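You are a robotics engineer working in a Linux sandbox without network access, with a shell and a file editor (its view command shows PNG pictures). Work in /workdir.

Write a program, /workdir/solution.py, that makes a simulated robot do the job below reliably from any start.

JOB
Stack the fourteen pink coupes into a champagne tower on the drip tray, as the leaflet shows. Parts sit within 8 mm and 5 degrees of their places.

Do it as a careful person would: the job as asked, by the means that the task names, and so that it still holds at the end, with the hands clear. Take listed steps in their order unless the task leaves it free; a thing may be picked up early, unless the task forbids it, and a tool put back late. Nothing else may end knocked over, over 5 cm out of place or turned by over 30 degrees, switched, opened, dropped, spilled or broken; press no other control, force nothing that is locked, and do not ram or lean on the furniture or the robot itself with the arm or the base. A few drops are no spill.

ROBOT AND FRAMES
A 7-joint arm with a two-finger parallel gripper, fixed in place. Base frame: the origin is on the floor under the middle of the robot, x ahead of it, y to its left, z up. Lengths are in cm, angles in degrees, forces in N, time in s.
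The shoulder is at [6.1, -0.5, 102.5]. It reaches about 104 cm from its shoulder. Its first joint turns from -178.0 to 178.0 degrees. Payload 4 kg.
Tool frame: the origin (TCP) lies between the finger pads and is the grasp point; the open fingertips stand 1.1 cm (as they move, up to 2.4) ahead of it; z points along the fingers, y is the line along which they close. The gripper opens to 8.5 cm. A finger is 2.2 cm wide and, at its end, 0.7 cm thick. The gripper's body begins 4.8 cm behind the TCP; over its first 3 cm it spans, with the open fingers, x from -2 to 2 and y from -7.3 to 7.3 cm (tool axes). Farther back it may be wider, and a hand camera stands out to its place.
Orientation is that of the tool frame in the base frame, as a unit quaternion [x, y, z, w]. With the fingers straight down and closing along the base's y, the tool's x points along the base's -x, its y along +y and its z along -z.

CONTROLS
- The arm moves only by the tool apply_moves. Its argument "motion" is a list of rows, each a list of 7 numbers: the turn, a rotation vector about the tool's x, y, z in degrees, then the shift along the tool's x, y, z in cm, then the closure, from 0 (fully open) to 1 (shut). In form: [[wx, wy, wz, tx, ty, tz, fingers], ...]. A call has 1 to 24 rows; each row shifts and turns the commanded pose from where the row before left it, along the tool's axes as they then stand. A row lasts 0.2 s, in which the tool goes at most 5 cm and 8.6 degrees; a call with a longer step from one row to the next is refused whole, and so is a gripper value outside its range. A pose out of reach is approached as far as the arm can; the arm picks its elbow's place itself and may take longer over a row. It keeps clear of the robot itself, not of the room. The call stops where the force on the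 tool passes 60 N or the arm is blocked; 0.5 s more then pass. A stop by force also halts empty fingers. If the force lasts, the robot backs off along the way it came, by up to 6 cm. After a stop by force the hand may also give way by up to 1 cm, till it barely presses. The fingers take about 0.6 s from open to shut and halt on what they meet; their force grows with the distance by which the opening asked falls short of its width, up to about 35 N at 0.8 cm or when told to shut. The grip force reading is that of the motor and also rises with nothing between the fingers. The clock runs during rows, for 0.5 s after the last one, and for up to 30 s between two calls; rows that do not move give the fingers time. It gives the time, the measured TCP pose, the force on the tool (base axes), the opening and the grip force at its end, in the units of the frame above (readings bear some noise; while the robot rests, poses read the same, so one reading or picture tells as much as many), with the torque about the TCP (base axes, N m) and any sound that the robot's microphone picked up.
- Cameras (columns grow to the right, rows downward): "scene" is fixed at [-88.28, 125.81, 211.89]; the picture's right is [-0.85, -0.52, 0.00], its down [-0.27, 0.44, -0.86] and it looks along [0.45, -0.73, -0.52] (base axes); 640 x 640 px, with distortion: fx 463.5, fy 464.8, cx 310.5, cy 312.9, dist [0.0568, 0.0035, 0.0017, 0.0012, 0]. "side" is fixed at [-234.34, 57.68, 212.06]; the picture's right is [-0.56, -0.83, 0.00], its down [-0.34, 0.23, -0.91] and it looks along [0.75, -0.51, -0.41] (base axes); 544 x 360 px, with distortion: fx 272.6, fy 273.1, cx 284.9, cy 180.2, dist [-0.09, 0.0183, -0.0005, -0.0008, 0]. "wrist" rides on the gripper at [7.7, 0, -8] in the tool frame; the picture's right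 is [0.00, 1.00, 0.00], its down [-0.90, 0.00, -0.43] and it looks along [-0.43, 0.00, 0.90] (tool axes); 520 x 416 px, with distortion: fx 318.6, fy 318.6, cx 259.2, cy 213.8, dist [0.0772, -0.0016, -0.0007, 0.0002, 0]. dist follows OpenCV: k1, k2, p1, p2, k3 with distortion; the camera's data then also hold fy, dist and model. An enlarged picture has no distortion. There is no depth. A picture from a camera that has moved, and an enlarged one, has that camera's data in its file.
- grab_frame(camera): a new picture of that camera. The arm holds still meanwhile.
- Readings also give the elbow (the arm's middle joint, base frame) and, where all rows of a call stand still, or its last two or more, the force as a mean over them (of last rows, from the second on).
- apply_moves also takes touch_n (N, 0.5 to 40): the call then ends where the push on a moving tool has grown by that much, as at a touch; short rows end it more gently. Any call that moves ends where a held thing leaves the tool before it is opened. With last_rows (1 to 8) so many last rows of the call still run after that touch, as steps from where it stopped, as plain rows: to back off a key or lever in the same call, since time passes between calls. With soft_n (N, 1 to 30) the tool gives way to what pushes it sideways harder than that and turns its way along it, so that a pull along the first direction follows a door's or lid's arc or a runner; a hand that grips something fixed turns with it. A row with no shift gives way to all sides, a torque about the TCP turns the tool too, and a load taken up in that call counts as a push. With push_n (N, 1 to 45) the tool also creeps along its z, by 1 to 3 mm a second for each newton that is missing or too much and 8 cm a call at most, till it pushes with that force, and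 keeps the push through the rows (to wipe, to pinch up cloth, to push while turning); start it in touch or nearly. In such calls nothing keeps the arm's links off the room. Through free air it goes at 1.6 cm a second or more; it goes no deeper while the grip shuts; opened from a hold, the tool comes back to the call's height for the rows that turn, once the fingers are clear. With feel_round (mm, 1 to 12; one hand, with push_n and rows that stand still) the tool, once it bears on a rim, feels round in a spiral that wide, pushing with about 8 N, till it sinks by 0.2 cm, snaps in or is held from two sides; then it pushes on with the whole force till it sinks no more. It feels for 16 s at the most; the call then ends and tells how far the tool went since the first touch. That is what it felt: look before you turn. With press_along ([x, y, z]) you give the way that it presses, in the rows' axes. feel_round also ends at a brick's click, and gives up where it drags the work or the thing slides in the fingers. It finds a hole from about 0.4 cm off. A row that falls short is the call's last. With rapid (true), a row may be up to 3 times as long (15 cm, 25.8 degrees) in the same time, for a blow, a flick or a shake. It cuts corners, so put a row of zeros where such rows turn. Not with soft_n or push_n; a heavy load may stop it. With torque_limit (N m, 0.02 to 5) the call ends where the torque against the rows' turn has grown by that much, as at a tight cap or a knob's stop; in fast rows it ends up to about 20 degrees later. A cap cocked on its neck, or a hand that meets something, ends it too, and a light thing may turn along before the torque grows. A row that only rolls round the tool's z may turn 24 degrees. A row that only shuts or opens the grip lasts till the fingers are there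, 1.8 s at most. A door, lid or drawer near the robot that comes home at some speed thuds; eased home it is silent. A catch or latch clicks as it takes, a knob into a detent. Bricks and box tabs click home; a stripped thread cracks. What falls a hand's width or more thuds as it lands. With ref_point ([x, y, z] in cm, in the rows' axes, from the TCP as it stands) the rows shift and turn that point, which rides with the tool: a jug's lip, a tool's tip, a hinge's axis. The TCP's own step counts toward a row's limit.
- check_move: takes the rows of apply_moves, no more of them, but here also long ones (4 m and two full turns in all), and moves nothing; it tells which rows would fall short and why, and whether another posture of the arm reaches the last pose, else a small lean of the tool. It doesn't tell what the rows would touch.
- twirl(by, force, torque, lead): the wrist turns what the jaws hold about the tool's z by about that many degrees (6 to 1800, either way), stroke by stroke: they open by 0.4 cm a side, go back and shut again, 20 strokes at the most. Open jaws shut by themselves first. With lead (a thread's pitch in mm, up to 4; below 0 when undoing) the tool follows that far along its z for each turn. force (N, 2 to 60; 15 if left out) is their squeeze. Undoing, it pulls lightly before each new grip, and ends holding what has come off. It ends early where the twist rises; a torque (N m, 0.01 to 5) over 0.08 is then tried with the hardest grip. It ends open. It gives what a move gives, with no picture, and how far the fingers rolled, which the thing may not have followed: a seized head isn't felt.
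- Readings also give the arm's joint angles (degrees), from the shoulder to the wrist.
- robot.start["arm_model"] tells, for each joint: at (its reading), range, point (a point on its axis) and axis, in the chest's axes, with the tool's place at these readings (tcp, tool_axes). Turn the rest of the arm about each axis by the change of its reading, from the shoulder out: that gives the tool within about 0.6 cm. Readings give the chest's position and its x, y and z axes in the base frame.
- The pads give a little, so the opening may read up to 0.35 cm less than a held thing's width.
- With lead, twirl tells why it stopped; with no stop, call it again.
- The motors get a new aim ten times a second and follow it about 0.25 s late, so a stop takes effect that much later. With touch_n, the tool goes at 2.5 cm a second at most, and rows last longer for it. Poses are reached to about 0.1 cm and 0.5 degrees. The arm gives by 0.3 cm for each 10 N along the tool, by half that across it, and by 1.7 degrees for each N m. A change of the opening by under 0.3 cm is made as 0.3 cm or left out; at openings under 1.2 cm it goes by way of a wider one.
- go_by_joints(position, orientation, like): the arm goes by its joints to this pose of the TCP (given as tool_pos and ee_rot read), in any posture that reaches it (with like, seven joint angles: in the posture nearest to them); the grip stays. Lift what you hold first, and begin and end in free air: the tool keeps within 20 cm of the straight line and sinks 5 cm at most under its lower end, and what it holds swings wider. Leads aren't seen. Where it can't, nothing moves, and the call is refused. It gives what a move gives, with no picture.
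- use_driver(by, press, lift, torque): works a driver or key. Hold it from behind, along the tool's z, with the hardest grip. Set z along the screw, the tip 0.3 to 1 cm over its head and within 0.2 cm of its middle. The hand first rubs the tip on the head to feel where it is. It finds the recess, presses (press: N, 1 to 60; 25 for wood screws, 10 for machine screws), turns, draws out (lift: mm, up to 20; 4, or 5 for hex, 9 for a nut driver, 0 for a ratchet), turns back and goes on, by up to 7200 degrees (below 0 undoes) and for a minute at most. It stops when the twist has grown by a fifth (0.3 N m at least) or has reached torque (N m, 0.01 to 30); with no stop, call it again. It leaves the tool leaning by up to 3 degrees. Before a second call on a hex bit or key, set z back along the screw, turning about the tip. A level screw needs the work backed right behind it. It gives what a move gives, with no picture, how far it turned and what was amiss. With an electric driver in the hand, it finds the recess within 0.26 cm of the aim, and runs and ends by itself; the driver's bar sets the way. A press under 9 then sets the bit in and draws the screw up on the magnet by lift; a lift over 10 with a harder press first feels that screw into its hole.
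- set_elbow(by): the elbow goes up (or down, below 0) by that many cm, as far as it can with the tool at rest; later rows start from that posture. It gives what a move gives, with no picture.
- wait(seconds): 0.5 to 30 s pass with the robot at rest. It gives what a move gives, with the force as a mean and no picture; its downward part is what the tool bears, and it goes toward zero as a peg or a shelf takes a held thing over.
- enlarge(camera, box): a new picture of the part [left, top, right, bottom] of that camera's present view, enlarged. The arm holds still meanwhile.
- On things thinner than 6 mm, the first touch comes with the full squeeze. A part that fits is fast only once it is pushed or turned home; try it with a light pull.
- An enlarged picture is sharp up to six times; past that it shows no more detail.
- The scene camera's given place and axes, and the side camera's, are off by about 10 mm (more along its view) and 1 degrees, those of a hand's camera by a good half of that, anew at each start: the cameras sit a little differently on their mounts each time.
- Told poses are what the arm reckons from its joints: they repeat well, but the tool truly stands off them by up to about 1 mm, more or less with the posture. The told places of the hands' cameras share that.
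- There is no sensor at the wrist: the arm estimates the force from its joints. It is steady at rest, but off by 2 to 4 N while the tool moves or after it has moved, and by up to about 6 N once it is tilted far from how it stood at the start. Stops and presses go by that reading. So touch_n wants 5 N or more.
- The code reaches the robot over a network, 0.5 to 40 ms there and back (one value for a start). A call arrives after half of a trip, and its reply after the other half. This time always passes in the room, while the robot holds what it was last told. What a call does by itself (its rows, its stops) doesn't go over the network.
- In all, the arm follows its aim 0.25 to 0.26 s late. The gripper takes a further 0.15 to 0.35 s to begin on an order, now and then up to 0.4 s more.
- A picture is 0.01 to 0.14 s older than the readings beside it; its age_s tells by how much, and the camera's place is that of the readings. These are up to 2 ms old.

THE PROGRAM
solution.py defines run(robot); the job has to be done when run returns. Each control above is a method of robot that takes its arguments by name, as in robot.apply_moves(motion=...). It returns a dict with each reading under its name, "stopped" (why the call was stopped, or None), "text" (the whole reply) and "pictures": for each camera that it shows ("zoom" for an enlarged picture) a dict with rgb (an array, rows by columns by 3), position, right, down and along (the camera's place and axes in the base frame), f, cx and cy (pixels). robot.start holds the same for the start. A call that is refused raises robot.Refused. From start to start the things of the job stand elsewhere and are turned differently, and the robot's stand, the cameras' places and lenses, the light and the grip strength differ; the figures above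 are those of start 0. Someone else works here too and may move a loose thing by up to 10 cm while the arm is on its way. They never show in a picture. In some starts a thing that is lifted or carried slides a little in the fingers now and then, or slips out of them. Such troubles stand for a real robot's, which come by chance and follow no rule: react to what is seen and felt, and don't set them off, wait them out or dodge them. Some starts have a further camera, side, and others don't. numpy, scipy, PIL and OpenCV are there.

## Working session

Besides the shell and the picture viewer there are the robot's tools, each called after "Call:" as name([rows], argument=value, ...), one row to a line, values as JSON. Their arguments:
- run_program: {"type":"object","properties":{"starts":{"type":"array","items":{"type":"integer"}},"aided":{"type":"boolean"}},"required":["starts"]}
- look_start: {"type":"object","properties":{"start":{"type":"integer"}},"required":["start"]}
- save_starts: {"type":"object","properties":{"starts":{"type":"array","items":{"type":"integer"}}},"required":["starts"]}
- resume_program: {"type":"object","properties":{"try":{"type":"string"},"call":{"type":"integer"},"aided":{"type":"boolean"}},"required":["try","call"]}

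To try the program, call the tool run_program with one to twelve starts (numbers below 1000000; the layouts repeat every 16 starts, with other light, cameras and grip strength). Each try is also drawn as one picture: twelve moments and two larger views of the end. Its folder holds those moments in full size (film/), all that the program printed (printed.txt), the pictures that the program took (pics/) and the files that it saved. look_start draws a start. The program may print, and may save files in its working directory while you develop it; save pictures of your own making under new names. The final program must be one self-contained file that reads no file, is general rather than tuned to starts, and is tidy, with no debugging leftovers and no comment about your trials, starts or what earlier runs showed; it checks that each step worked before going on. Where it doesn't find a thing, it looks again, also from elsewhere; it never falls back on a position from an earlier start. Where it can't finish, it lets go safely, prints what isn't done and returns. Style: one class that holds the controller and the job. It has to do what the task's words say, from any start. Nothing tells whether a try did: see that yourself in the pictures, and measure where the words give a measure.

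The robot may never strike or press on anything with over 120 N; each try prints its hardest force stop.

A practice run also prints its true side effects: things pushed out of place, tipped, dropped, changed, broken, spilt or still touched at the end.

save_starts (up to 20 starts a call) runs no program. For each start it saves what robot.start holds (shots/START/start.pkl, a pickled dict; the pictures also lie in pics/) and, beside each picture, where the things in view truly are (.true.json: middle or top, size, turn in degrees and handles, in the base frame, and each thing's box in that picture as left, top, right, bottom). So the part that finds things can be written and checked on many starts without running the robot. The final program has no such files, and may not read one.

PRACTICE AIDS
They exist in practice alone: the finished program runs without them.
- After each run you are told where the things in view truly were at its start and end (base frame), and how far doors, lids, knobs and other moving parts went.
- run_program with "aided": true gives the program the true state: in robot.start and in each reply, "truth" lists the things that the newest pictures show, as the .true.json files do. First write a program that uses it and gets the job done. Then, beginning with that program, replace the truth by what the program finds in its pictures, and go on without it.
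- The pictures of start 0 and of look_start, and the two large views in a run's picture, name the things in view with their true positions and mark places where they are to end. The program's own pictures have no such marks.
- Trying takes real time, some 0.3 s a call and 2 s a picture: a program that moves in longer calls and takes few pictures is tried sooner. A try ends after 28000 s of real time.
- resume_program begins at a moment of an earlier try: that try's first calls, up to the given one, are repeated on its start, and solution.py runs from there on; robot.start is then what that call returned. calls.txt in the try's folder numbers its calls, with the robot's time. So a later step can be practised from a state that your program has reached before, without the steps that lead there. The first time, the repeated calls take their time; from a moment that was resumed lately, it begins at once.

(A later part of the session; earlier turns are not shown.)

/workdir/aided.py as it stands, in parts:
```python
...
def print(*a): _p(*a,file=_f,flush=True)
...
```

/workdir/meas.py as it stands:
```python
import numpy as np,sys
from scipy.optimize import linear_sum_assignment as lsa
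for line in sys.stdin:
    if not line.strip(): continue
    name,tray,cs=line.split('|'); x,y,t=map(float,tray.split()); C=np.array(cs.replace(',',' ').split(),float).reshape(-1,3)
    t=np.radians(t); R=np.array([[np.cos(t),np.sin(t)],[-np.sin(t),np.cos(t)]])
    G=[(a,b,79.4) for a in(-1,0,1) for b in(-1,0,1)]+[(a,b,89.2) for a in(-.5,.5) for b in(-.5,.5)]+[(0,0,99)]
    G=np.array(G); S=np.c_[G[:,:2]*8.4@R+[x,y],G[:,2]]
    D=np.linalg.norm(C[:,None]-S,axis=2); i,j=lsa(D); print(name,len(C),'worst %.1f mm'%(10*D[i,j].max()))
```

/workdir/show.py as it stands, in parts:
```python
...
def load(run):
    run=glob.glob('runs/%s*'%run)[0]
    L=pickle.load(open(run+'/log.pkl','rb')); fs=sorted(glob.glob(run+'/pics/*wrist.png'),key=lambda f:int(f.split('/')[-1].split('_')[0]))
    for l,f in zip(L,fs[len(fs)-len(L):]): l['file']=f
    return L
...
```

Call:
run_program(starts=[68,69,70,71,1012,2047,31337,77777,123456,250003,654321,999998])

```text
start 68: the program ran to its end; ended at 578 s after 328 calls; force stops 0; side effects: none; picture: runs/027_start68/film.png
truly, at the start (base frame, cm): drip tray middle [38.5, 31.5, 74.8], turned -45.0 degrees; champagne coupe middle [14.9, 40.7, 78.9], turned -40.0 degrees; champagne coupe middle [23.8, 45.8, 78.9], turned 138.0 degrees; champagne coupe middle [31.8, 54.8, 78.9], turned 142.0 degrees; champagne coupe middle [-3.7, 54.8, 78.9], turned 42.0 degrees; champagne coupe middle [16.2, 54.2, 78.9], turned 54.0 degrees; champagne coupe middle [28.6, 70.7, 78.9], turned 69.0 degrees; champagne coupe middle [4.4, 67.1, 78.9], turned -88.0 degrees; champagne coupe middle [46.3, 7.1, 78.9], turned -26.0 degrees; champagne coupe middle [55.7, 16.3, 78.9], turned 151.0 degrees; champagne coupe middle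 [68.9, 26.3, 78.9], turned -122.0 degrees; champagne coupe middle [54.6, -1.3, 78.9], turned 137.0 degrees; champagne coupe middle [62.0, 5.2, 78.9], turned 135.0 degrees; champagne coupe middle [77.3, 9.9, 78.9], turned -41.0 degrees; champagne coupe middle [64.5, -11.0, 78.9], turned -122.0 degrees
truly, at the end (base frame, cm): drip tray middle [38.5, 31.5, 74.8], turned -45.0 degrees; champagne coupe middle [38.5, 25.5, 89.2], turned -120.0 degrees; champagne coupe middle [44.6, 31.4, 89.2], turned 48.0 degrees; champagne coupe middle [38.7, 31.4, 79.4], turned 76.0 degrees; champagne coupe middle [32.7, 25.4, 79.4], turned -59.0 degrees; champagne coupe middle [38.5, 19.5, 79.4], turned -25.0 degrees; champagne coupe middle [38.6, 43.4, 79.4], turned 50.0 degrees; champagne coupe middle [32.6, 37.5, 79.4], turned -124.0 degrees; champagne coupe middle [38.8, 31.5, 99.0], turned 6.0 degrees; champagne coupe middle [38.6, 37.5, 89.2], turned -178.0 degrees; champagne coupe middle [50.5, 31.5, 79.4], turned -173.0 degrees; champagne coupe middle [32.6, 31.6, 89.2], turned -172.0 degrees; champagne coupe middle [26.7, 31.6, 79.4], turned -174.0 degrees; champagne coupe middle [44.6, 37.3, 79.4], turned 57.0 degrees; champagne coupe middle [44.5, 25.6, 79.4], turned -113.0 degrees
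The tower of fourteen coupes stands.

start 69: the program ran to its end; ended at 573 s after 328 calls; force stops 0; side effects: none; picture: runs/027_start69/film.png
truly, at the start (base frame, cm): drip tray middle [45.6, 31.5, 74.8], turned -45.0 degrees; champagne coupe middle [21.0, 40.1, 78.9], turned 135.0 degrees; champagne coupe middle [18.1, 67.5, 78.9], turned -140.0 degrees; champagne coupe middle [34.8, 51.5, 78.9], turned 17.0 degrees; champagne coupe middle [14.4, 48.5, 78.9], turned 132.0 degrees; champagne coupe middle [28.2, 61.5, 78.9], turned 134.0 degrees; champagne coupe middle [36.4, 69.8, 78.9], turned -54.0 degrees; champagne coupe middle [6.9, 60.0, 78.9], turned -65.0 degrees; champagne coupe middle [52.9, 8.0, 78.9], turned -53.0 degrees; champagne coupe middle [63.8, 19.8, 78.9], turned 150.0 degrees; champagne coupe middle [77.4, 26.3, 78.9], turned 135.0 degrees; champagne coupe middle [60.7, 0.7, 78.9], turned 133.0 degrees; champagne coupe middle [71.2, 8.5, 78.9], turned 143.0 degrees; champagne coupe middle [83.2, 13.4, 78.9], turned 61.0 degrees; champagne coupe middle [72.5, -11.1, 78.9], turned -75.0 degrees
truly, at the end (base frame, cm): drip tray middle [45.6, 31.5, 74.8], turned -45.0 degrees; champagne coupe middle [45.7, 31.6, 99.0], turned 104.0 degrees; champagne coupe middle [39.6, 37.4, 79.4], turned 173.0 degrees; champagne coupe middle [45.7, 37.5, 89.2], turned -1.0 degrees; champagne coupe middle [39.8, 31.5, 89.2], turned 94.0 degrees; champagne coupe middle [33.8, 31.5, 79.4], turned 116.0 degrees; champagne coupe middle [51.6, 37.5, 79.4], turned -146.0 degrees; champagne coupe middle [39.7, 25.7, 79.4], turned -67.0 degrees; champagne coupe middle [45.8, 25.5, 89.2], turned -65.0 degrees; champagne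 coupe middle [45.5, 19.6, 79.4], turned -134.0 degrees; champagne coupe middle [57.5, 31.5, 79.4], turned 91.0 degrees; champagne coupe middle [51.7, 31.3, 89.2], turned 112.0 degrees; champagne coupe middle [51.7, 25.6, 79.4], turned 135.0 degrees; champagne coupe middle [45.5, 43.3, 79.4], turned 98.0 degrees; champagne coupe middle [45.4, 31.4, 79.4], turned 19.0 degrees
The tower of fourteen coupes stands.

start 70: the program ran to its end; ended at 596 s after 342 calls; force stops 0; side effects: none; picture: runs/027_start70/film.png
truly, at the start (base frame, cm): drip tray middle [36.9, 35.8, 74.8], turned -48.0 degrees; champagne coupe middle [13.6, 42.0, 78.9], turned -48.0 degrees; champagne coupe middle [19.4, 50.6, 78.9], turned 135.0 degrees; champagne coupe middle [29.6, 62.9, 78.9], turned -79.0 degrees; champagne coupe middle [2.8, 51.8, 78.9], turned 135.0 degrees; champagne coupe middle [11.3, 57.0, 78.9], turned 135.0 degrees; champagne coupe middle [29.2, 82.0, 78.9], turned 14.0 degrees; champagne coupe middle [3.2, 67.4, 78.9], turned 128.0 degrees; champagne coupe middle [42.9, 11.0, 78.9], turned 137.0 degrees; champagne coupe middle [52.2, 17.5, 78.9], turned 135.0 degrees; champagne coupe middle [62.2, 28.8, 78.9], turned 129.0 degrees; champagne coupe middle [57.8, 4.4, 78.9], turned 142.0 degrees; champagne coupe middle [67.7, 11.8, 78.9], turned -169.0 degrees; champagne coupe middle [77.2, 21.1, 78.9], turned 55.0 degrees; champagne coupe middle [61.8, -10.0, 78.9], turned -147.0 degrees
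truly, at the end (base frame, cm): drip tray middle [36.9, 35.8, 74.8], turned -48.0 degrees; champagne coupe middle [36.5, 30.0, 89.2], turned -43.0 degrees; champagne coupe middle [36.4, 24.0, 79.4], turned 58.0 degrees; champagne coupe middle [31.3, 42.1, 79.4], turned -90.0 degrees; champagne coupe middle [42.7, 35.7, 89.2], turned 146.0 degrees; champagne coupe middle [25.1, 36.4, 79.4], turned -177.0 degrees; champagne coupe middle [37.6, 47.7, 79.4], turned -4.0 degrees; champagne coupe middle [48.8, 35.2, 79.4], turned 135.0 degrees; champagne coupe middle [37.0, 35.9, 99.0], turned 169.0 degrees; champagne coupe middle [31.0, 36.2, 89.2], turned 169.0 degrees; champagne coupe middle [36.9, 35.7, 79.4], turned -173.0 degrees; champagne coupe middle [37.4, 41.8, 89.2], turned -170.0 degrees; champagne coupe middle [42.7, 29.6, 79.4], turned -180.0 degrees; champagne coupe middle [43.2, 41.4, 79.4], turned 146.0 degrees; champagne coupe middle [30.7, 30.3, 79.4], turned -51.0 degrees
The tower of fourteen coupes stands.

start 71: the program ran to its end; ended at 573 s after 323 calls; force stops 0; side effects: none; picture: runs/027_start71/film.png
truly, at the start (base frame, cm): drip tray middle [47.2, -10.4, 74.8], turned -86.0 degrees; champagne coupe middle [31.0, 11.3, 78.9], turned 87.0 degrees; champagne coupe middle [47.5, 12.1, 78.9], turned -99.0 degrees; champagne coupe middle [64.8, 13.7, 78.9], turned 79.0 degrees; champagne coupe middle [33.9, 27.4, 78.9], turned 71.0 degrees; champagne coupe middle [45.5, 23.5, 78.9], turned 93.0 degrees; champagne coupe middle [63.3, 27.8, 78.9], turned -128.0 degrees; champagne coupe middle [49.2, 36.3, 78.9], turned 170.0 degrees; champagne coupe middle [33.0, -31.7, 78.9], turned 89.0 degrees; champagne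 coupe middle [44.7, -33.4, 78.9], turned 96.0 degrees; champagne coupe middle [57.6, -33.3, 78.9], turned 51.0 degrees; champagne coupe middle [33.1, -46.7, 78.9], turned 98.0 degrees; champagne coupe middle [45.6, -48.8, 78.9], turned -89.0 degrees; champagne coupe middle [60.3, -48.8, 78.9], turned -81.0 degrees; champagne coupe middle [43.0, -64.0, 78.9], turned 3.0 degrees
truly, at the end (base frame, cm): drip tray middle [47.2, -10.4, 74.8], turned -86.0 degrees; champagne coupe middle [47.4, -10.4, 99.0], turned 52.0 degrees; champagne coupe middle [51.8, -14.3, 89.2], turned -172.0 degrees; champagne coupe middle [47.9, -18.8, 79.4], turned 22.0 degrees; champagne coupe middle [43.3, -14.9, 89.2], turned -19.0 degrees; champagne coupe middle [51.2, -5.8, 89.2], turned 45.0 degrees; champagne coupe middle [56.2, -18.4, 79.4], turned 145.0 degrees; champagne coupe middle [38.3, -2.7, 79.4], turned 125.0 degrees; champagne coupe middle [42.7, -6.3, 89.2], turned 125.0 degrees; champagne coupe middle [39.5, -19.5, 79.4], turned 96.0 degrees; champagne coupe middle [47.3, -10.5, 79.4], turned 44.0 degrees; champagne coupe middle [39.0, -11.0, 79.4], turned 115.0 degrees; champagne coupe middle [46.7, -2.0, 79.4], turned -41.0 degrees; champagne coupe middle [55.6, -9.8, 79.4], turned -106.0 degrees; champagne coupe middle [55.0, -1.3, 79.4], turned 62.0 degrees
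The tower of fourteen coupes stands.

start 1012: the program ran to its end; ended at 564 s after 331 calls; force stops 0; side effects: none; picture: runs/027_start1012/film.png
truly, at the start (base frame, cm): drip tray middle [38.5, 31.5, 74.8], turned -45.0 degrees; champagne coupe middle [14.9, 40.7, 78.9], turned -40.0 degrees; champagne coupe middle [23.8, 45.8, 78.9], turned 138.0 degrees; champagne coupe middle [31.8, 54.8, 78.9], turned 142.0 degrees; champagne coupe middle [-3.7, 54.8, 78.9], turned 42.0 degrees; champagne coupe middle [16.2, 54.2, 78.9], turned 54.0 degrees; champagne coupe middle [28.6, 70.7, 78.9], turned 69.0 degrees; champagne coupe middle [4.4, 67.1, 78.9], turned -88.0 degrees; champagne coupe middle [46.3, 7.1, 78.9], turned -26.0 degrees; champagne coupe middle [55.7, 16.3, 78.9], turned 151.0 degrees; champagne coupe middle [68.9, 26.3, 78.9], turned -122.0 degrees; champagne coupe middle [54.6, -1.3, 78.9], turned 137.0 degrees; champagne coupe middle [62.0, 5.2, 78.9], turned 135.0 degrees; champagne coupe middle [77.3, 9.9, 78.9], turned -41.0 degrees; champagne coupe middle [64.5, -11.0, 78.9], turned -122.0 degrees
truly, at the end (base frame, cm): drip tray middle [38.5, 31.5, 74.8], turned -45.0 degrees; champagne coupe middle [38.6, 25.6, 89.2], turned -119.0 degrees; champagne coupe middle [44.6, 31.4, 89.2], turned 43.0 degrees; champagne coupe middle [38.4, 31.6, 79.4], turned 166.0 degrees; champagne coupe middle [32.5, 25.6, 79.4], turned 31.0 degrees; champagne coupe middle [38.6, 19.6, 79.4], turned -24.0 degrees; champagne coupe middle [38.5, 43.5, 79.4], turned 50.0 degrees; champagne coupe middle [32.6, 37.6, 79.4], turned -124.0 degrees; champagne coupe middle [38.6, 31.5, 99.0], turned 8.0 degrees; champagne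 coupe middle [38.6, 37.5, 89.2], turned -178.0 degrees; champagne coupe middle [50.4, 31.5, 79.4], turned -164.0 degrees; champagne coupe middle [32.8, 31.6, 89.2], turned -173.0 degrees; champagne coupe middle [26.7, 31.6, 79.4], turned -173.0 degrees; champagne coupe middle [44.5, 37.3, 79.4], turned 67.0 degrees; champagne coupe middle [44.6, 25.6, 79.4], turned -108.0 degrees
The tower of fourteen coupes stands.

start 2047: the program ran to its end; ended at 596 s after 356 calls; force stops 0; side effects: none; picture: runs/027_start2047/film.png
truly, at the start (base frame, cm): drip tray middle [52.0, -5.6, 74.8], turned -93.0 degrees; champagne coupe middle [36.3, 18.4, 78.9], turned 87.0 degrees; champagne coupe middle [48.7, 17.2, 78.9], turned -15.0 degrees; champagne coupe middle [62.6, 21.7, 78.9], turned 25.0 degrees; champagne coupe middle [37.6, 32.1, 78.9], turned 109.0 degrees; champagne coupe middle [49.5, 28.3, 78.9], turned 89.0 degrees; champagne coupe middle [57.2, 43.9, 78.9], turned 50.0 degrees; champagne coupe middle [43.8, 43.9, 78.9], turned 177.0 degrees; champagne coupe middle [36.6, -28.5, 78.9], turned 94.0 degrees; champagne coupe middle [52.0, -27.9, 78.9], turned 11.0 degrees; champagne coupe middle [65.9, -29.1, 78.9], turned 69.0 degrees; champagne coupe middle [37.2, -39.9, 78.9], turned 85.0 degrees; champagne coupe middle [66.4, -42.9, 78.9], turned 62.0 degrees; champagne coupe middle [53.1, -38.8, 78.9], turned 10.0 degrees; champagne coupe middle [37.8, -55.2, 78.9], turned 179.0 degrees
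truly, at the end (base frame, cm): drip tray middle [52.0, -5.6, 74.8], turned -93.0 degrees; champagne coupe middle [52.1, -5.7, 99.0], turned 49.0 degrees; champagne coupe middle [56.0, -10.1, 89.2], turned -104.0 degrees; champagne coupe middle [51.6, -14.0, 79.4], turned -43.0 degrees; champagne coupe middle [48.0, -1.2, 89.2], turned 63.0 degrees; champagne coupe middle [43.1, -13.5, 79.4], turned 2.0 degrees; champagne coupe middle [60.5, -6.1, 79.4], turned 69.0 degrees; champagne coupe middle [44.0, 3.3, 79.4], turned 132.0 degrees; champagne coupe middle [47.6, -9.6, 89.2], turned 87.0 degrees; champagne coupe middle [43.6, -5.1, 79.4], turned -5.0 degrees; champagne coupe middle [59.8, -14.5, 79.4], turned 25.0 degrees; champagne coupe middle [56.5, -1.6, 89.2], turned 135.0 degrees; champagne coupe middle [60.8, 2.4, 79.4], turned 100.0 degrees; champagne coupe middle [52.0, -5.6, 79.4], turned 2.0 degrees; champagne coupe middle [52.5, 2.9, 79.4], turned -119.0 degrees
The tower of fourteen coupes stands.

start 31337: the program ran to its end; ended at 555 s after 320 calls; force stops 0; side effects: none; picture: runs/027_start31337/film.png
truly, at the start (base frame, cm): drip tray middle [39.8, 31.4, 74.8], turned -48.0 degrees; champagne coupe middle [15.0, 40.7, 78.9], turned 129.0 degrees; champagne coupe middle [24.3, 48.1, 78.9], turned 102.0 degrees; champagne coupe middle [33.4, 59.3, 78.9], turned -25.0 degrees; champagne coupe middle [6.0, 46.1, 78.9], turned 132.0 degrees; champagne coupe middle [14.9, 56.2, 78.9], turned 139.0 degrees; champagne coupe middle [20.6, 66.9, 78.9], turned 76.0 degrees; champagne coupe middle [-2.2, 60.7, 78.9], turned -58.0 degrees; champagne coupe middle [49.1, 9.2, 78.9], turned 137.0 degrees; champagne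 coupe middle [81.2, 21.4, 78.9], turned 129.0 degrees; champagne coupe middle [79.4, 7.5, 78.9], turned -45.0 degrees; champagne coupe middle [53.8, 0.1, 78.9], turned 136.0 degrees; champagne coupe middle [65.3, 6.3, 78.9], turned 123.0 degrees; champagne coupe middle [67.0, 24.5, 78.9], turned 166.0 degrees; champagne coupe middle [60.4, -8.7, 78.9], turned 137.0 degrees; leaflet middle [87.3, 38.8, 87.3], turned -43.0 degrees
truly, at the end (base frame, cm): drip tray middle [39.8, 31.4, 74.8], turned -48.0 degrees; champagne coupe middle [39.8, 31.5, 99.0], turned 94.0 degrees; champagne coupe middle [40.1, 37.4, 89.2], turned 80.0 degrees; champagne coupe middle [39.8, 31.6, 79.4], turned -93.0 degrees; champagne coupe middle [33.9, 31.9, 89.2], turned 81.0 degrees; champagne coupe middle [33.6, 25.8, 79.4], turned 146.0 degrees; champagne coupe middle [51.6, 30.9, 79.4], turned -27.0 degrees; champagne coupe middle [45.5, 25.2, 79.4], turned -157.0 degrees; champagne coupe middle [39.5, 25.6, 89.2], turned 122.0 degrees; champagne coupe middle [40.3, 43.2, 79.4], turned 165.0 degrees; champagne coupe middle [46.1, 37.0, 79.4], turned 53.0 degrees; champagne coupe middle [45.7, 31.1, 89.2], turned 129.0 degrees; champagne coupe middle [27.9, 32.1, 79.4], turned 172.0 degrees; champagne coupe middle [34.1, 37.7, 79.4], turned -164.0 degrees; champagne coupe middle [39.3, 19.6, 79.4], turned 141.0 degrees
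The tower of fourteen coupes stands.

start 77777: the program ran to its end; ended at 597 s after 339 calls; force stops 0; side effects: none; picture: runs/027_start77777/film.png
truly, at the start (base frame, cm): drip tray middle [38.5, 38.5, 74.8], turned -45.0 degrees; champagne coupe middle [11.6, 48.2, 78.9], turned -22.0 degrees; champagne coupe middle [25.7, 55.2, 78.9], turned 141.0 degrees; champagne coupe middle [49.9, 62.5, 78.9], turned 136.0 degrees; champagne coupe middle [10.3, 62.9, 78.9], turned -40.0 degrees; champagne coupe middle [14.4, 78.4, 78.9], turned -101.0 degrees; champagne coupe middle [33.1, 63.0, 78.9], turned 130.0 degrees; champagne coupe middle [-1.4, 67.6, 78.9], turned -83.0 degrees; champagne coupe middle [54.0, 22.8, 78.9], turned -175.0 degrees; champagne coupe middle [55.3, 51.5, 78.9], turned 56.0 degrees; champagne coupe middle [70.8, 31.0, 78.9], turned 90.0 degrees; champagne coupe middle [70.9, 2.8, 78.9], turned -83.0 degrees; champagne coupe middle [66.8, 15.9, 78.9], turned 147.0 degrees; champagne coupe middle [44.8, 14.0, 78.9], turned -42.0 degrees; champagne coupe middle [54.3, 6.2, 78.9], turned -35.0 degrees
truly, at the end (base frame, cm): drip tray middle [38.5, 38.5, 74.8], turned -45.0 degrees; champagne coupe middle [38.6, 32.6, 89.2], turned -105.0 degrees; champagne coupe middle [38.5, 44.6, 89.2], turned 125.0 degrees; champagne coupe middle [44.4, 44.4, 79.4], turned -175.0 degrees; champagne coupe middle [32.7, 32.6, 79.4], turned -36.0 degrees; champagne coupe middle [38.5, 50.4, 79.4], turned -127.0 degrees; champagne coupe middle [38.5, 38.5, 79.4], turned 153.0 degrees; champagne coupe middle [44.4, 32.5, 79.4], turned -89.0 degrees; champagne coupe middle [44.6, 38.5, 89.2], turned 145.0 degrees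; champagne coupe middle [32.6, 44.5, 79.4], turned 69.0 degrees; champagne coupe middle [50.3, 38.6, 79.4], turned 41.0 degrees; champagne coupe middle [26.6, 38.6, 79.4], turned -23.0 degrees; champagne coupe middle [38.7, 26.7, 79.4], turned 137.0 degrees; champagne coupe middle [38.7, 38.6, 99.0], turned -13.0 degrees; champagne coupe middle [32.6, 38.6, 89.2], turned 14.0 degrees
The tower of fourteen coupes stands.

start 123456: the program ran to its end; ended at 546 s after 317 calls; force stops 0; side effects: none; picture: runs/027_start123456/film.png
truly, at the start (base frame, cm): drip tray middle [45.6, 24.4, 74.8], turned -45.0 degrees; champagne coupe middle [21.7, 30.8, 78.9], turned 143.0 degrees; champagne coupe middle [28.2, 42.2, 78.9], turned 129.0 degrees; champagne coupe middle [40.0, 47.7, 78.9], turned 143.0 degrees; champagne coupe middle [12.3, 43.7, 78.9], turned 100.0 degrees; champagne coupe middle [0.0, 56.8, 78.9], turned -8.0 degrees; champagne coupe middle [42.2, 62.9, 78.9], turned 106.0 degrees; champagne coupe middle [28.7, 58.5, 78.9], turned 21.0 degrees; champagne coupe middle [80.3, -5.9, 78.9], turned -116.0 degrees; champagne coupe middle [63.2, 10.2, 78.9], turned 134.0 degrees; champagne coupe middle [70.0, 33.7, 78.9], turned -61.0 degrees; champagne coupe middle [52.3, 0.1, 78.9], turned -27.0 degrees; champagne coupe middle [68.4, 1.1, 78.9], turned 48.0 degrees; champagne coupe middle [75.9, 19.4, 78.9], turned 130.0 degrees; champagne coupe middle [70.6, -14.9, 78.9], turned -163.0 degrees
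truly, at the end (base frame, cm): drip tray middle [45.6, 24.4, 74.8], turned -45.0 degrees; champagne coupe middle [45.8, 24.5, 99.0], turned 112.0 degrees; champagne coupe middle [51.5, 24.3, 89.2], turned 50.0 degrees; champagne coupe middle [39.8, 18.5, 79.4], turned 87.0 degrees; champagne coupe middle [45.8, 18.4, 89.2], turned 18.0 degrees; champagne coupe middle [45.7, 30.4, 89.2], turned -68.0 degrees; champagne coupe middle [51.6, 30.4, 79.4], turned 19.0 degrees; champagne coupe middle [51.6, 18.5, 79.4], turned -50.0 degrees; champagne coupe middle [45.7, 36.1, 79.4], turned -69.0 degrees; champagne coupe middle [45.7, 12.5, 79.4], turned 121.0 degrees; champagne coupe middle [39.7, 30.3, 79.4], turned -47.0 degrees; champagne coupe middle [39.8, 24.5, 89.2], turned 9.0 degrees; champagne coupe middle [33.8, 24.4, 79.4], turned 98.0 degrees; champagne coupe middle [57.5, 24.4, 79.4], turned 90.0 degrees; champagne coupe middle [45.7, 24.4, 79.4], turned -148.0 degrees
The tower of fourteen coupes stands.

start 250003: the program ran to its end; ended at 611 s after 355 calls; force stops 0; side effects: none; picture: runs/027_start250003/film.png
truly, at the start (base frame, cm): drip tray middle [44.4, 20.9, 74.8], turned -45.0 degrees; champagne coupe middle [23.4, 28.8, 78.9], turned -131.0 degrees; champagne coupe middle [30.6, 40.3, 78.9], turned 125.0 degrees; champagne coupe middle [52.4, 50.7, 78.9], turned 96.0 degrees; champagne coupe middle [14.7, 59.6, 78.9], turned -85.0 degrees; champagne coupe middle [21.0, 47.5, 78.9], turned 129.0 degrees; champagne coupe middle [43.2, 67.8, 78.9], turned 56.0 degrees; champagne coupe middle [7.5, 44.3, 78.9], turned 145.0 degrees; champagne coupe middle [54.0, 0.8, 78.9], turned 135.0 degrees; champagne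 coupe middle [62.7, 10.4, 78.9], turned 132.0 degrees; champagne coupe middle [68.6, 26.9, 78.9], turned 125.0 degrees; champagne coupe middle [60.4, -10.5, 78.9], turned -7.0 degrees; champagne coupe middle [72.2, 3.0, 78.9], turned 117.0 degrees; champagne coupe middle [81.5, 12.7, 78.9], turned -32.0 degrees; champagne coupe middle [84.4, -9.3, 78.9], turned 8.0 degrees
truly, at the end (base frame, cm): drip tray middle [44.4, 20.9, 74.8], turned -45.0 degrees; champagne coupe middle [44.4, 20.9, 99.0], turned 179.0 degrees; champagne coupe middle [38.5, 21.0, 89.2], turned 100.0 degrees; champagne coupe middle [38.5, 26.9, 79.4], turned 87.0 degrees; champagne coupe middle [32.5, 21.0, 79.4], turned -128.0 degrees; champagne coupe middle [44.5, 26.9, 89.2], turned 85.0 degrees; champagne coupe middle [50.4, 26.8, 79.4], turned -30.0 degrees; champagne coupe middle [44.5, 15.0, 89.2], turned 59.0 degrees; champagne coupe middle [50.4, 21.0, 89.2], turned 115.0 degrees; champagne coupe middle [38.4, 15.1, 79.4], turned 126.0 degrees; champagne coupe middle [44.4, 20.9, 79.4], turned -169.0 degrees; champagne coupe middle [44.4, 9.0, 79.4], turned 1.0 degrees; champagne coupe middle [50.4, 15.0, 79.4], turned 112.0 degrees; champagne coupe middle [56.3, 20.8, 79.4], turned -64.0 degrees; champagne coupe middle [44.3, 32.8, 79.4], turned 55.0 degrees
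The tower of fourteen coupes stands.

start 654321: the program ran to its end; ended at 594 s after 332 calls; force stops 0; side effects: none; picture: runs/027_start654321/film.png
truly, at the start (base frame, cm): drip tray middle [38.5, 38.5, 74.8], turned -45.0 degrees; champagne coupe middle [11.6, 48.2, 78.9], turned -22.0 degrees; champagne coupe middle [25.7, 55.2, 78.9], turned 141.0 degrees; champagne coupe middle [49.9, 62.5, 78.9], turned 136.0 degrees; champagne coupe middle [10.3, 62.9, 78.9], turned -40.0 degrees; champagne coupe middle [14.4, 78.4, 78.9], turned -101.0 degrees; champagne coupe middle [33.1, 63.0, 78.9], turned 130.0 degrees; champagne coupe middle [-1.4, 67.6, 78.9], turned -83.0 degrees; champagne coupe middle [54.0, 22.8, 78.9], turned -174.0 degrees; champagne coupe middle [55.3, 51.5, 78.9], turned 56.0 degrees; champagne coupe middle [70.8, 31.0, 78.9], turned 90.0 degrees; champagne coupe middle [66.8, 15.9, 78.9], turned 147.0 degrees; champagne coupe middle [44.8, 14.0, 78.9], turned -42.0 degrees; champagne coupe middle [54.3, 6.2, 78.9], turned -35.0 degrees
truly, at the end (base frame, cm): drip tray middle [38.5, 38.5, 74.8], turned -45.0 degrees; champagne coupe middle [38.6, 32.8, 89.2], turned -15.0 degrees; champagne coupe middle [38.7, 44.6, 89.2], turned 125.0 degrees; champagne coupe middle [44.5, 44.5, 79.4], turned 180.0 degrees; champagne coupe middle [32.7, 32.7, 79.4], turned -35.0 degrees; champagne coupe middle [38.5, 50.5, 79.4], turned -128.0 degrees; champagne coupe middle [38.6, 38.5, 79.4], turned 157.0 degrees; champagne coupe middle [44.5, 32.5, 79.4], turned -85.0 degrees; champagne coupe middle [44.4, 38.6, 89.2], turned -94.0 degrees; champagne coupe middle [32.6, 44.6, 79.4], turned 69.0 degrees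; champagne coupe middle [50.6, 38.5, 79.4], turned 40.0 degrees; champagne coupe middle [26.6, 38.7, 79.4], turned -23.0 degrees; champagne coupe middle [38.7, 26.5, 79.4], turned 134.0 degrees; champagne coupe middle [38.6, 38.6, 99.0], turned -12.0 degrees; champagne coupe middle [32.7, 38.8, 89.2], turned 11.0 degrees
The tower of fourteen coupes stands.

start 999998: the program ran to its end; ended at 561 s after 322 calls; force stops 0; side effects: none; picture: runs/027_start999998/film.png
truly, at the start (base frame, cm): drip tray middle [46.0, 26.3, 74.8], turned -45.0 degrees; champagne coupe middle [25.8, 34.8, 78.9], turned 135.0 degrees; champagne coupe middle [33.6, 43.5, 78.9], turned 135.0 degrees; champagne coupe middle [38.2, 55.8, 78.9], turned -172.0 degrees; champagne coupe middle [16.1, 44.0, 78.9], turned -46.0 degrees; champagne coupe middle [25.3, 50.3, 78.9], turned 147.0 degrees; champagne coupe middle [23.9, 70.0, 78.9], turned -79.0 degrees; champagne coupe middle [16.2, 58.4, 78.9], turned 49.0 degrees; champagne coupe middle [56.2, 5.6, 78.9], turned 120.0 degrees; champagne coupe middle [69.7, 17.0, 78.9], turned 154.0 degrees; champagne coupe middle [72.5, 32.8, 78.9], turned -76.0 degrees; champagne coupe middle [77.0, -16.7, 78.9], turned -22.0 degrees; champagne coupe middle [67.3, -6.3, 78.9], turned 95.0 degrees; champagne coupe middle [88.1, 13.6, 78.9], turned -90.0 degrees; champagne coupe middle [76.1, 5.4, 78.9], turned -4.0 degrees
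truly, at the end (base frame, cm): drip tray middle [46.0, 26.3, 74.8], turned -45.0 degrees; champagne coupe middle [46.1, 26.4, 99.0], turned 93.0 degrees; champagne coupe middle [52.0, 26.4, 89.2], turned 55.0 degrees; champagne coupe middle [34.1, 26.4, 79.4], turned 171.0 degrees; champagne coupe middle [46.0, 20.5, 89.2], turned -121.0 degrees; champagne coupe middle [46.1, 32.4, 89.2], turned 91.0 degrees; champagne coupe middle [40.0, 32.4, 79.4], turned -117.0 degrees; champagne coupe middle [46.1, 14.6, 79.4], turned -36.0 degrees; champagne coupe middle [40.1, 26.5, 89.2], turned 151.0 degrees; champagne coupe middle [52.1, 20.3, 79.4], turned 143.0 degrees; champagne coupe middle [51.9, 32.3, 79.4], turned -128.0 degrees; champagne coupe middle [57.8, 26.3, 79.4], turned -32.0 degrees; champagne coupe middle [40.2, 20.4, 79.4], turned 102.0 degrees; champagne coupe middle [46.0, 38.2, 79.4], turned -57.0 degrees; champagne coupe middle [45.8, 26.3, 79.4], turned 74.0 degrees
The tower of fourteen coupes stands.
```

```bash
cd /workdir && python3 meas.py <<'E'
68|38.5 31.5 -45|38.5 25.5 89.2,44.6 31.4 89.2,38.7 31.4 79.4,32.7 25.4 79.4,38.5 19.5 79.4,38.6 43.4 79.4,32.6 37.5 79.4,38.8 31.5 99.0,38.6 37.5 89.2,50.5 31.5 79.4,32.6 31.6 89.2,26.7 31.6 79.4,44.6 37.3 79.4,44.5 25.6 79.4
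69|45.6 31.5 -45|45.7 31.6 99.0,39.6 37.4 79.4,45.7 37.5 89.2,39.8 31.5 89.2,33.8 31.5 79.4,51.6 37.5 79.4,39.7 25.7 79.4,45.8 25.5 89.2,45.5 19.6 79.4,57.5 31.5 79.4,51.7 31.3 89.2,51.7 25.6 79.4,45.5 43.3 79.4,45.4 31.4 79.4
70|36.9 35.8 -48|36.5 30.0 89.2,36.4 24.0 79.4,31.3 42.1 79.4,42.7 35.7 89.2,25.1 36.4 79.4,37.6 47.7 79.4,48.8 35.2 79.4,37.0 35.9 99.0,31.0 36.2 89.2,36.9 35.7 79.4,37.4 41.8 89.2,42.7 29.6 79.4,43.2 41.4 79.4,30.7 30.3 79.4
71|47.2 -10.4 -86|47.4 -10.4 99.0,51.8 -14.3 89.2,47.9 -18.8 79.4,43.3 -14.9 89.2,51.2 -5.8 89.2,56.2 -18.4 79.4,38.3 -2.7 79.4,42.7 -6.3 89.2,39.5 -19.5 79.4,47.3 -10.5 79.4,39.0 -11.0 79.4,46.7 -2.0 79.4,55.6 -9.8 79.4,55.0 -1.3 79.4
1012|38.5 31.5 -45|38.6 25.6 89.2,44.6 31.4 89.2,38.4 31.6 79.4,32.5 25.6 79.4,38.6 19.6 79.4,38.5 43.5 79.4,32.6 37.6 79.4,38.6 31.5 99.0,38.6 37.5 89.2,50.4 31.5 79.4,32.8 31.6 89.2,26.7 31.6 79.4,44.5 37.3 79.4,44.6 25.6 79.4
2047|52.0 -5.6 -93|52.1 -5.7 99.0,56.0 -10.1 89.2,51.6 -14.0 79.4,48.0 -1.2 89.2,43.1 -13.5 79.4,60.5 -6.1 79.4,44.0 3.3 79.4,47.6 -9.6 89.2,43.6 -5.1 79.4,59.8 -14.5 79.4,56.5 -1.6 89.2,60.8 2.4 79.4,52.0 -5.6 79.4,52.5 2.9 79.4
31337|39.8 31.4 -48|39.8 31.5 99.0,40.1 37.4 89.2,39.8 31.6 79.4,33.9 31.9 89.2,33.6 25.8 79.4,51.6 30.9 79.4,45.5 25.2 79.4,39.5 25.6 89.2,40.3 43.2 79.4,46.1 37.0 79.4,45.7 31.1 89.2,27.9 32.1 79.4,34.1 37.7 79.4,39.3 19.6 79.4
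77777|38.5 38.5 -45|38.6 32.6 89.2,38.5 44.6 89.2,44.4 44.4 79.4,32.7 32.6 79.4,38.5 50.4 79.4,38.5 38.5 79.4,44.4 32.5 79.4,44.6 38.5 89.2,32.6 44.5 79.4,50.3 38.6 79.4,26.6 38.6 79.4,38.7 26.7 79.4,38.7 38.6 99.0,32.6 38.6 89.2
123456|45.6 24.4 -45|45.8 24.5 99.0,51.5 24.3 89.2,39.8 18.5 79.4,45.8 18.4 89.2,45.7 30.4 89.2,51.6 30.4 79.4,51.6 18.5 79.4,45.7 36.1 79.4,45.7 12.5 79.4,39.7 30.3 79.4,39.8 24.5 89.2,33.8 24.4 79.4,57.5 24.4 79.4,45.7 24.4 79.4
250003|44.4 20.9 -45|44.4 20.9 99.0,38.5 21.0 89.2,38.5 26.9 79.4,32.5 21.0 79.4,44.5 26.9 89.2,50.4 26.8 79.4,44.5 15.0 89.2,50.4 21.0 89.2,38.4 15.1 79.4,44.4 20.9 79.4,44.4 9.0 79.4,50.4 15.0 79.4,56.3 20.8 79.4,44.3 32.8 79.4
654321|38.5 38.5 -45|38.6 32.8 89.2,38.7 44.6 89.2,44.5 44.5 79.4,32.7 32.7 79.4,38.5 50.5 79.4,38.6 38.5 79.4,44.5 32.5 79.4,44.4 38.6 89.2,32.6 44.6 79.4,50.6 38.5 79.4,26.6 38.7 79.4,38.7 26.5 79.4,38.6 38.6 99.0,32.7 38.8 89.2
999998|46.0 26.3 -45|46.1 26.4 99.0,52.0 26.4 89.2,34.1 26.4 79.4,46.0 20.5 89.2,46.1 32.4 89.2,40.0 32.4 79.4,46.1 14.6 79.4,40.1 26.5 89.2,52.1 20.3 79.4,51.9 32.3 79.4,57.8 26.3 79.4,40.2 20.4 79.4,46.0 38.2 79.4,45.8 26.3 79.4
E
cmp solution.py keep/v3.py && cmp solution.py runs/027_start68/solution.py && echo same
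for d in runs/026_* runs/027_*; do echo $d $(awk '{print $4}' $d/calls.txt | sort | uniq -c | tr '\n' ' '); done
cut -d' ' -f4- runs/02[67]_*/calls.txt | sort | uniq -c | sort -rn | head
python3 - <<'E'
s=open('/workdir/runs/027_start2047/calls.txt').read().split('\n')
print(''.join({'apply_moves':'m','grab_frame':'P','wait':'w','go_by_joints':'J'}[l.split()[3]] for l in s if l))
E
```

```text
68 14 worst 3.0 mm
69 14 worst 2.6 mm
70 14 worst 2.5 mm
71 14 worst 2.1 mm
1012 14 worst 2.6 mm
2047 14 worst 1.7 mm
31337 14 worst 2.0 mm
77777 14 worst 2.2 mm
123456 14 worst 2.2 mm
250003 14 worst 1.5 mm
654321 14 worst 3.3 mm
999998 14 worst 2.1 mm
same
runs/026_start56 214 apply_moves 2 go_by_joints 100 grab_frame
runs/026_start57 216 apply_moves 1 go_by_joints 100 grab_frame
runs/026_start58 219 apply_moves 1 go_by_joints 100 grab_frame
runs/026_start59 218 apply_moves 1 go_by_joints 104 grab_frame 1 wait
runs/026_start60 220 apply_moves 2 go_by_joints 102 grab_frame
runs/026_start61 221 apply_moves 2 go_by_joints 102 grab_frame
runs/026_start62 235 apply_moves 1 go_by_joints 108 grab_frame
runs/026_start63 220 apply_moves 1 go_by_joints 102 grab_frame
runs/026_start64 231 apply_moves 1 go_by_joints 110 grab_frame 1 wait
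runs/026_start65 223 apply_moves 1 go_by_joints 106 grab_frame
runs/026_start66 215 apply_moves 2 go_by_joints 100 grab_frame
runs/026_start67 243 apply_moves 2 go_by_joints 112 grab_frame
runs/027_start1012 223 apply_moves 1 go_by_joints 106 grab_frame 1 wait
runs/027_start123456 216 apply_moves 1 go_by_joints 100 grab_frame
runs/027_start2047 240 apply_moves 1 go_by_joints 114 grab_frame 1 wait
runs/027_start250003 241 apply_moves 2 go_by_joints 112 grab_frame
runs/027_start31337 219 apply_moves 1 go_by_joints 100 grab_frame
runs/027_start654321 224 apply_moves 2 go_by_joints 106 grab_frame
runs/027_start68 220 apply_moves 3 go_by_joints 104 grab_frame 1 wait
runs/027_start69 221 apply_moves 2 go_by_joints 104 grab_frame 1 wait
runs/027_start70 233 apply_moves 1 go_by_joints 108 grab_frame
runs/027_start71 220 apply_moves 1 go_by_joints 102 grab_frame
runs/027_start77777 227 apply_moves 1 go_by_joints 110 grab_frame 1 wait
runs/027_start999998 219 apply_moves 1 go_by_joints 102 grab_frame
   5378 apply_moves
   2514 grab_frame
     34 go_by_joints
      7 wait
mmmJmPmPmPmPmPmPmPmPmPmPmPmPmPmPmPmmmmPmmPmmmmPmmmPmPmPmPwPmPmPmmmmPmPmmmmPmmmPmPmPmmmmPmPmmmmPmmmPmPmPmmmmPmPmmmmPmmmPmPmPmmmmPmmPmmmmPmPmmmPmPmmmPmmmPmPmPmmmmPmPmmmmPmmmPmPmPmmmmPmPmmmmPmmmPmPmPmmmmPmPmmmmPmmmPmPmPmmmmPmPmmmmPmmmPmPmPmmmmPmPmmmmPmmmPmPmPmmmmPmPmmmPmmmPmPmPmmmmPmPmmmmPmmmPmPmPmmmmPmPmmmmPmmmPmPmPmmmmPmPmmmmPmmmPmPmPmmmmPmPmmmPmmmPmPmPmP
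```

```bash
cd /workdir && cat > t21.py <<'E'
import glob,json,re,numpy as np
for d in sorted(glob.glob('runs/02[67]_*')):
    L=[l.split() for l in open(d+'/calls.txt') if l.strip()]
    s=''.join({'apply_moves':'m','grab_frame':'P','wait':'w','go_by_joints':'J'}[l[3]] for l in L)
    fs=sorted(glob.glob(d+'/pics/*wrist.json'),key=lambda f:int(f.split('/')[-1].split('_')[0]))
    P=[i for i,c in enumerate(s) if c=='P']; fs=fs[len(fs)-len(P):]
    pos=[np.array(json.load(open(f))['position']) for f in fs]
    out=[]; k=0; grips=0
    # a grip: close look, >=4 moves (down, down, shut, lift), a look in the hand, then a flight and a look
    i=16
    while i<len(P)-3:
        if s[P[i]:P[i+1]].count('m')>=4 and pos[i+1][2]>pos[i][2]+5 and s[P[i-1]:P[i]].count('m')>=1 and pos[i-1][2]>pos[i][2]+5:
            grips+=1
            if np.linalg.norm((pos[i+2]-pos[i+1])[:2])<6: out.append('setback@'+fs[i+1].split('/')[-1][:3])
            i+=4
        else: i+=1
    print(d,grips,s.count('w'),out)
E
python3 t21.py
```

```text
runs/026_start56 13 0 []
runs/026_start57 13 0 []
runs/026_start58 13 0 []
runs/026_start59 13 1 []
runs/026_start60 13 0 []
runs/026_start61 13 0 []
runs/026_start62 14 0 ['setback@282']
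runs/026_start63 13 0 []
runs/026_start64 13 1 []
runs/026_start65 14 0 []
runs/026_start66 13 0 []
runs/026_start67 14 0 ['setback@340']
runs/027_start1012 13 1 []
runs/027_start123456 13 0 []
runs/027_start2047 14 1 ['setback@130']
runs/027_start250003 14 0 []
runs/027_start31337 13 0 []
runs/027_start654321 14 0 []
runs/027_start68 13 1 []
runs/027_start69 13 1 []
runs/027_start70 14 0 ['setback@168']
runs/027_start71 13 0 []
runs/027_start77777 14 1 []
runs/027_start999998 13 0 []
```

```bash
cd /workdir && cat > t22.py <<'E'
import glob,json,numpy as np,cv2
rows=[]
for d,n in (('026_start62',282),('026_start67',340),('027_start2047',130),('027_start70',168)):
    fs=sorted(glob.glob('runs/'+d+'/pics/*wrist.png'),key=lambda f:int(f.split('/')[-1].split('_')[0]))
    i=[int(f.split('/')[-1].split('_')[0]) for f in fs].index(n)
    ims=[]
    for j in (i,i+2,i+6,i+7):
        im=cv2.resize(cv2.imread(fs[j]),(390,312)); cv2.putText(im,d[4:]+' '+fs[j].split('/')[-1][:3],(4,16),0,.55,(0,255,255),1); ims.append(im)
    rows.append(np.hstack(ims))
cv2.imwrite('slides.png',np.vstack(rows))
for d in ('027_start250003','026_start65'):
    fs=sorted(glob.glob('runs/'+d+'/pics/*wrist.json'),key=lambda f:int(f.split('/')[-1].split('_')[0]))
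    print(d,' '.join(f.split('/')[-1][:3]+str(np.round(json.load(open(f))['position']).astype(int).tolist()).replace(' ','') for f in fs[14:]))
E
python3 t22.py
```

```text
027_start250003 040[89,-10,106] 042[89,-10,98] 048[89,-10,107] 051[88,-10,108] 057[90,-10,94] 060[90,-10,96] 064[90,-10,94] 069[90,-10,106] 071[89,-10,106] 074[89,-10,98] 080[88,-10,107] 084[48,35,107] 090[48,35,93] 094[48,35,106] 097[45,71,106] 099[46,71,98] 105[46,71,107] 108[54,25,107] 114[54,25,93] 118[54,25,106] 121[87,13,105] 123[87,13,97] 129[87,13,106] 131[61,19,106] 137[61,19,92] 141[61,19,105] 144[57,55,104] 146[57,55,96] 151[57,55,105] 154[43,31,105] 159[44,31,91] 164[44,31,104] 166[75,29,104] 168[75,29,96] 174[75,29,105] 176[45,27,105] 182[45,27,92] 186[45,27,104] 188[80,3,103] 190[80,3,95] 196[80,3,104] 198[58,15,104] 204[58,15,90] 206[58,15,92] 210[58,15,90] 214[58,15,103] 217[16,67,103] 219[16,67,95] 224[16,67,104] 226[39,26,104] 232[39,26,90] 236[39,26,103] 238[71,11,103] 240[71,11,95] 246[71,11,104] 248[47,15,104] 253[46,15,90] 256[46,15,92] 260[46,15,90] 264[47,15,103] 266[68,-12,103] 268[68,-12,95] 274[68,-12,104] 276[52,9,104] 281[52,9,90] 285[52,9,103] 288[23,55,103] 290[23,55,95] 295[23,55,104] 297[51,31,104] 301[51,31,100] 306[51,31,112] 308[62,1,103] 310[62,1,95] 315[62,1,114] 317[58,18,114] 323[58,18,100] 327[58,18,112] 329[35,47,103] 331[35,47,95] 336[35,47,114] 339[45,25,114] 344[45,25,100] 348[45,25,113] 350[8,52,103] 352[8,52,95] 358[8,52,114] 360[52,15,114] 365[52,15,100] 369[52,15,112] 371[25,36,103] 373[25,36,95] 379[25,36,114] 381[51,25,114] 385[51,25,110] 389[51,24,122] 391[43,24,126] 394[42,19,126] 397[46,17,126]
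026_start65 042[36,40,126] 044[36,36,126] 047[41,36,126] 050[10,63,112] 053[0,54,115] 055[-13,60,112] 059[15,82,106] 061[15,82,98] 067[15,82,107] 070[41,54,107] 076[41,54,93] 080[41,53,106] 083[53,67,105] 085[53,67,97] 091[53,67,106] 093[43,49,106] 099[43,49,92] 103[43,49,105] 106[77,33,104] 108[77,34,96] 114[77,34,105] 116[56,36,105] 122[56,36,92] 126[56,36,104] 129[60,56,104] 131[60,56,96] 136[60,56,105] 139[36,50,105] 144[36,50,91] 149[36,50,104] 151[36,69,104] 153[36,69,96] 159[36,69,105] 161[38,45,105] 167[39,45,91] 171[38,45,104] 173[-2,74,104] 176[-2,74,96] 181[-2,74,105] 185[45,39,105] 190[44,39,92] 194[45,39,104] 197[79,3,103] 199[79,3,95] 204[79,3,104] 208[30,45,104] 213[30,45,90] 217[30,45,103] 220[11,70,103] 222[11,71,95] 227[11,70,104] 229[33,40,104] 235[32,40,90] 239[32,40,103] 241[74,18,103] 243[74,18,95] 249[74,18,104] 251[46,27,104] 256[46,26,90] 260[46,26,103] 263[28,62,103] 265[28,62,95] 270[28,62,104] 272[43,51,104] 276[43,51,100] 281[43,51,113] 283[61,26,103] 285[61,26,95] 290[61,26,114] 292[43,46,114] 298[43,46,100] 302[42,46,112] 304[62,7,103] 306[62,7,95] 312[62,7,114] 314[37,45,114] 319[37,45,100] 323[37,45,112] 325[13,56,103] 327[13,56,95] 333[13,56,114] 335[39,40,114] 340[39,40,100] 345[39,40,113] 347[52,16,103] 349[52,16,95] 354[52,17,114] 356[44,44,114] 360[44,44,110] 365[44,44,122] 367[36,40,126] 369[36,36,126] 371[41,36,126]
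```

View /workdir/slides.png

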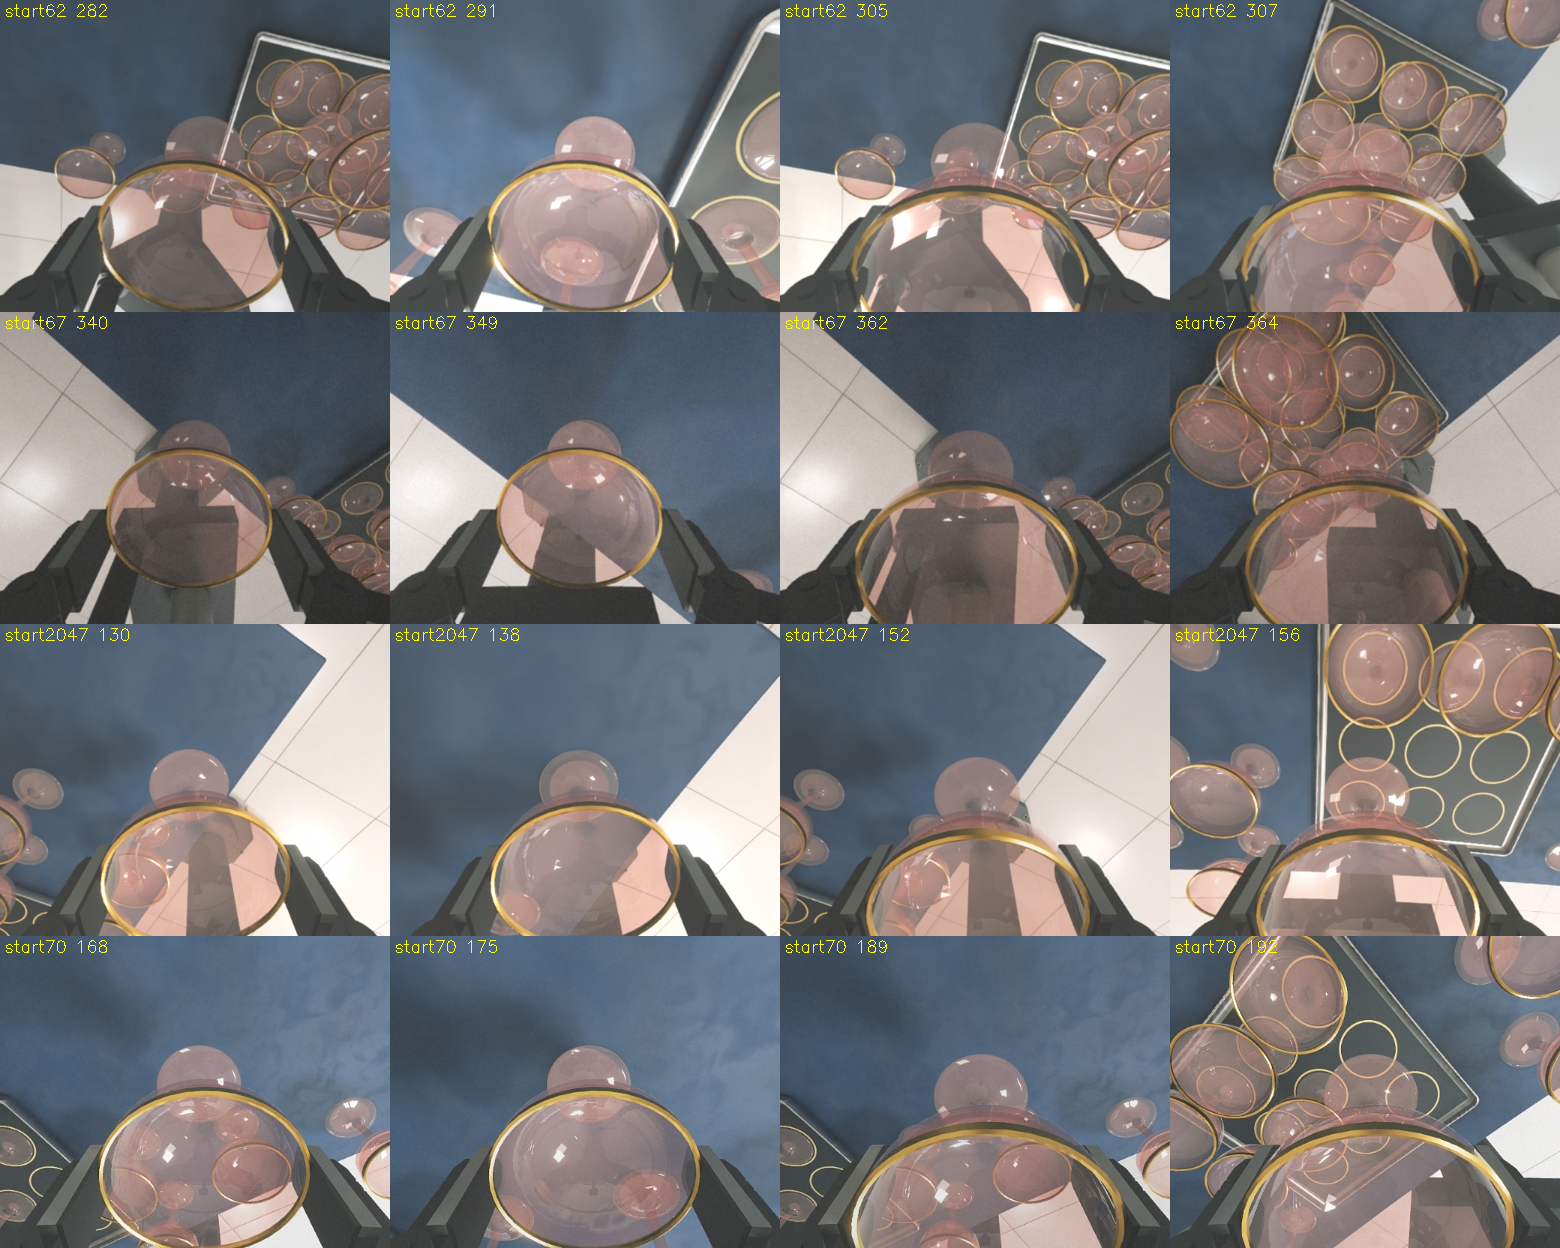

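```bash
cd /workdir && python3 - <<'E'
import cv2,numpy as np
a=[cv2.resize(cv2.imread('runs/027_start250003/pics/%s_wrist.png'%n),(390,312)) for n in ('048','064','080')]
import glob
f=sorted(glob.glob('runs/027_start654321/pics/*wrist.png'),key=lambda f:int(f.split('/')[-1].split('_')[0]))[-3:]
b=[cv2.resize(cv2.imread(x),(390,312)) for x in f]
cv2.imwrite('slides2.png',np.vstack([np.hstack(a),np.hstack(b)]))
E
grep -n -i "open(\|pickle\|dbg\|truth\|trial\|start [0-9]" solution.py; grep -c "^class " solution.py; grep -n "print(" solution.py; cmp solution.py runs/027_start999998/solution.py && echo unchanged
```

```text
1
1074:                print("The tower of fourteen coupes stands.")
1077:                print(f"Setback: {trouble}.")
1081:        print(f"Not done: {missing} of the tower's places are not seen to be filled, "
unchanged
```

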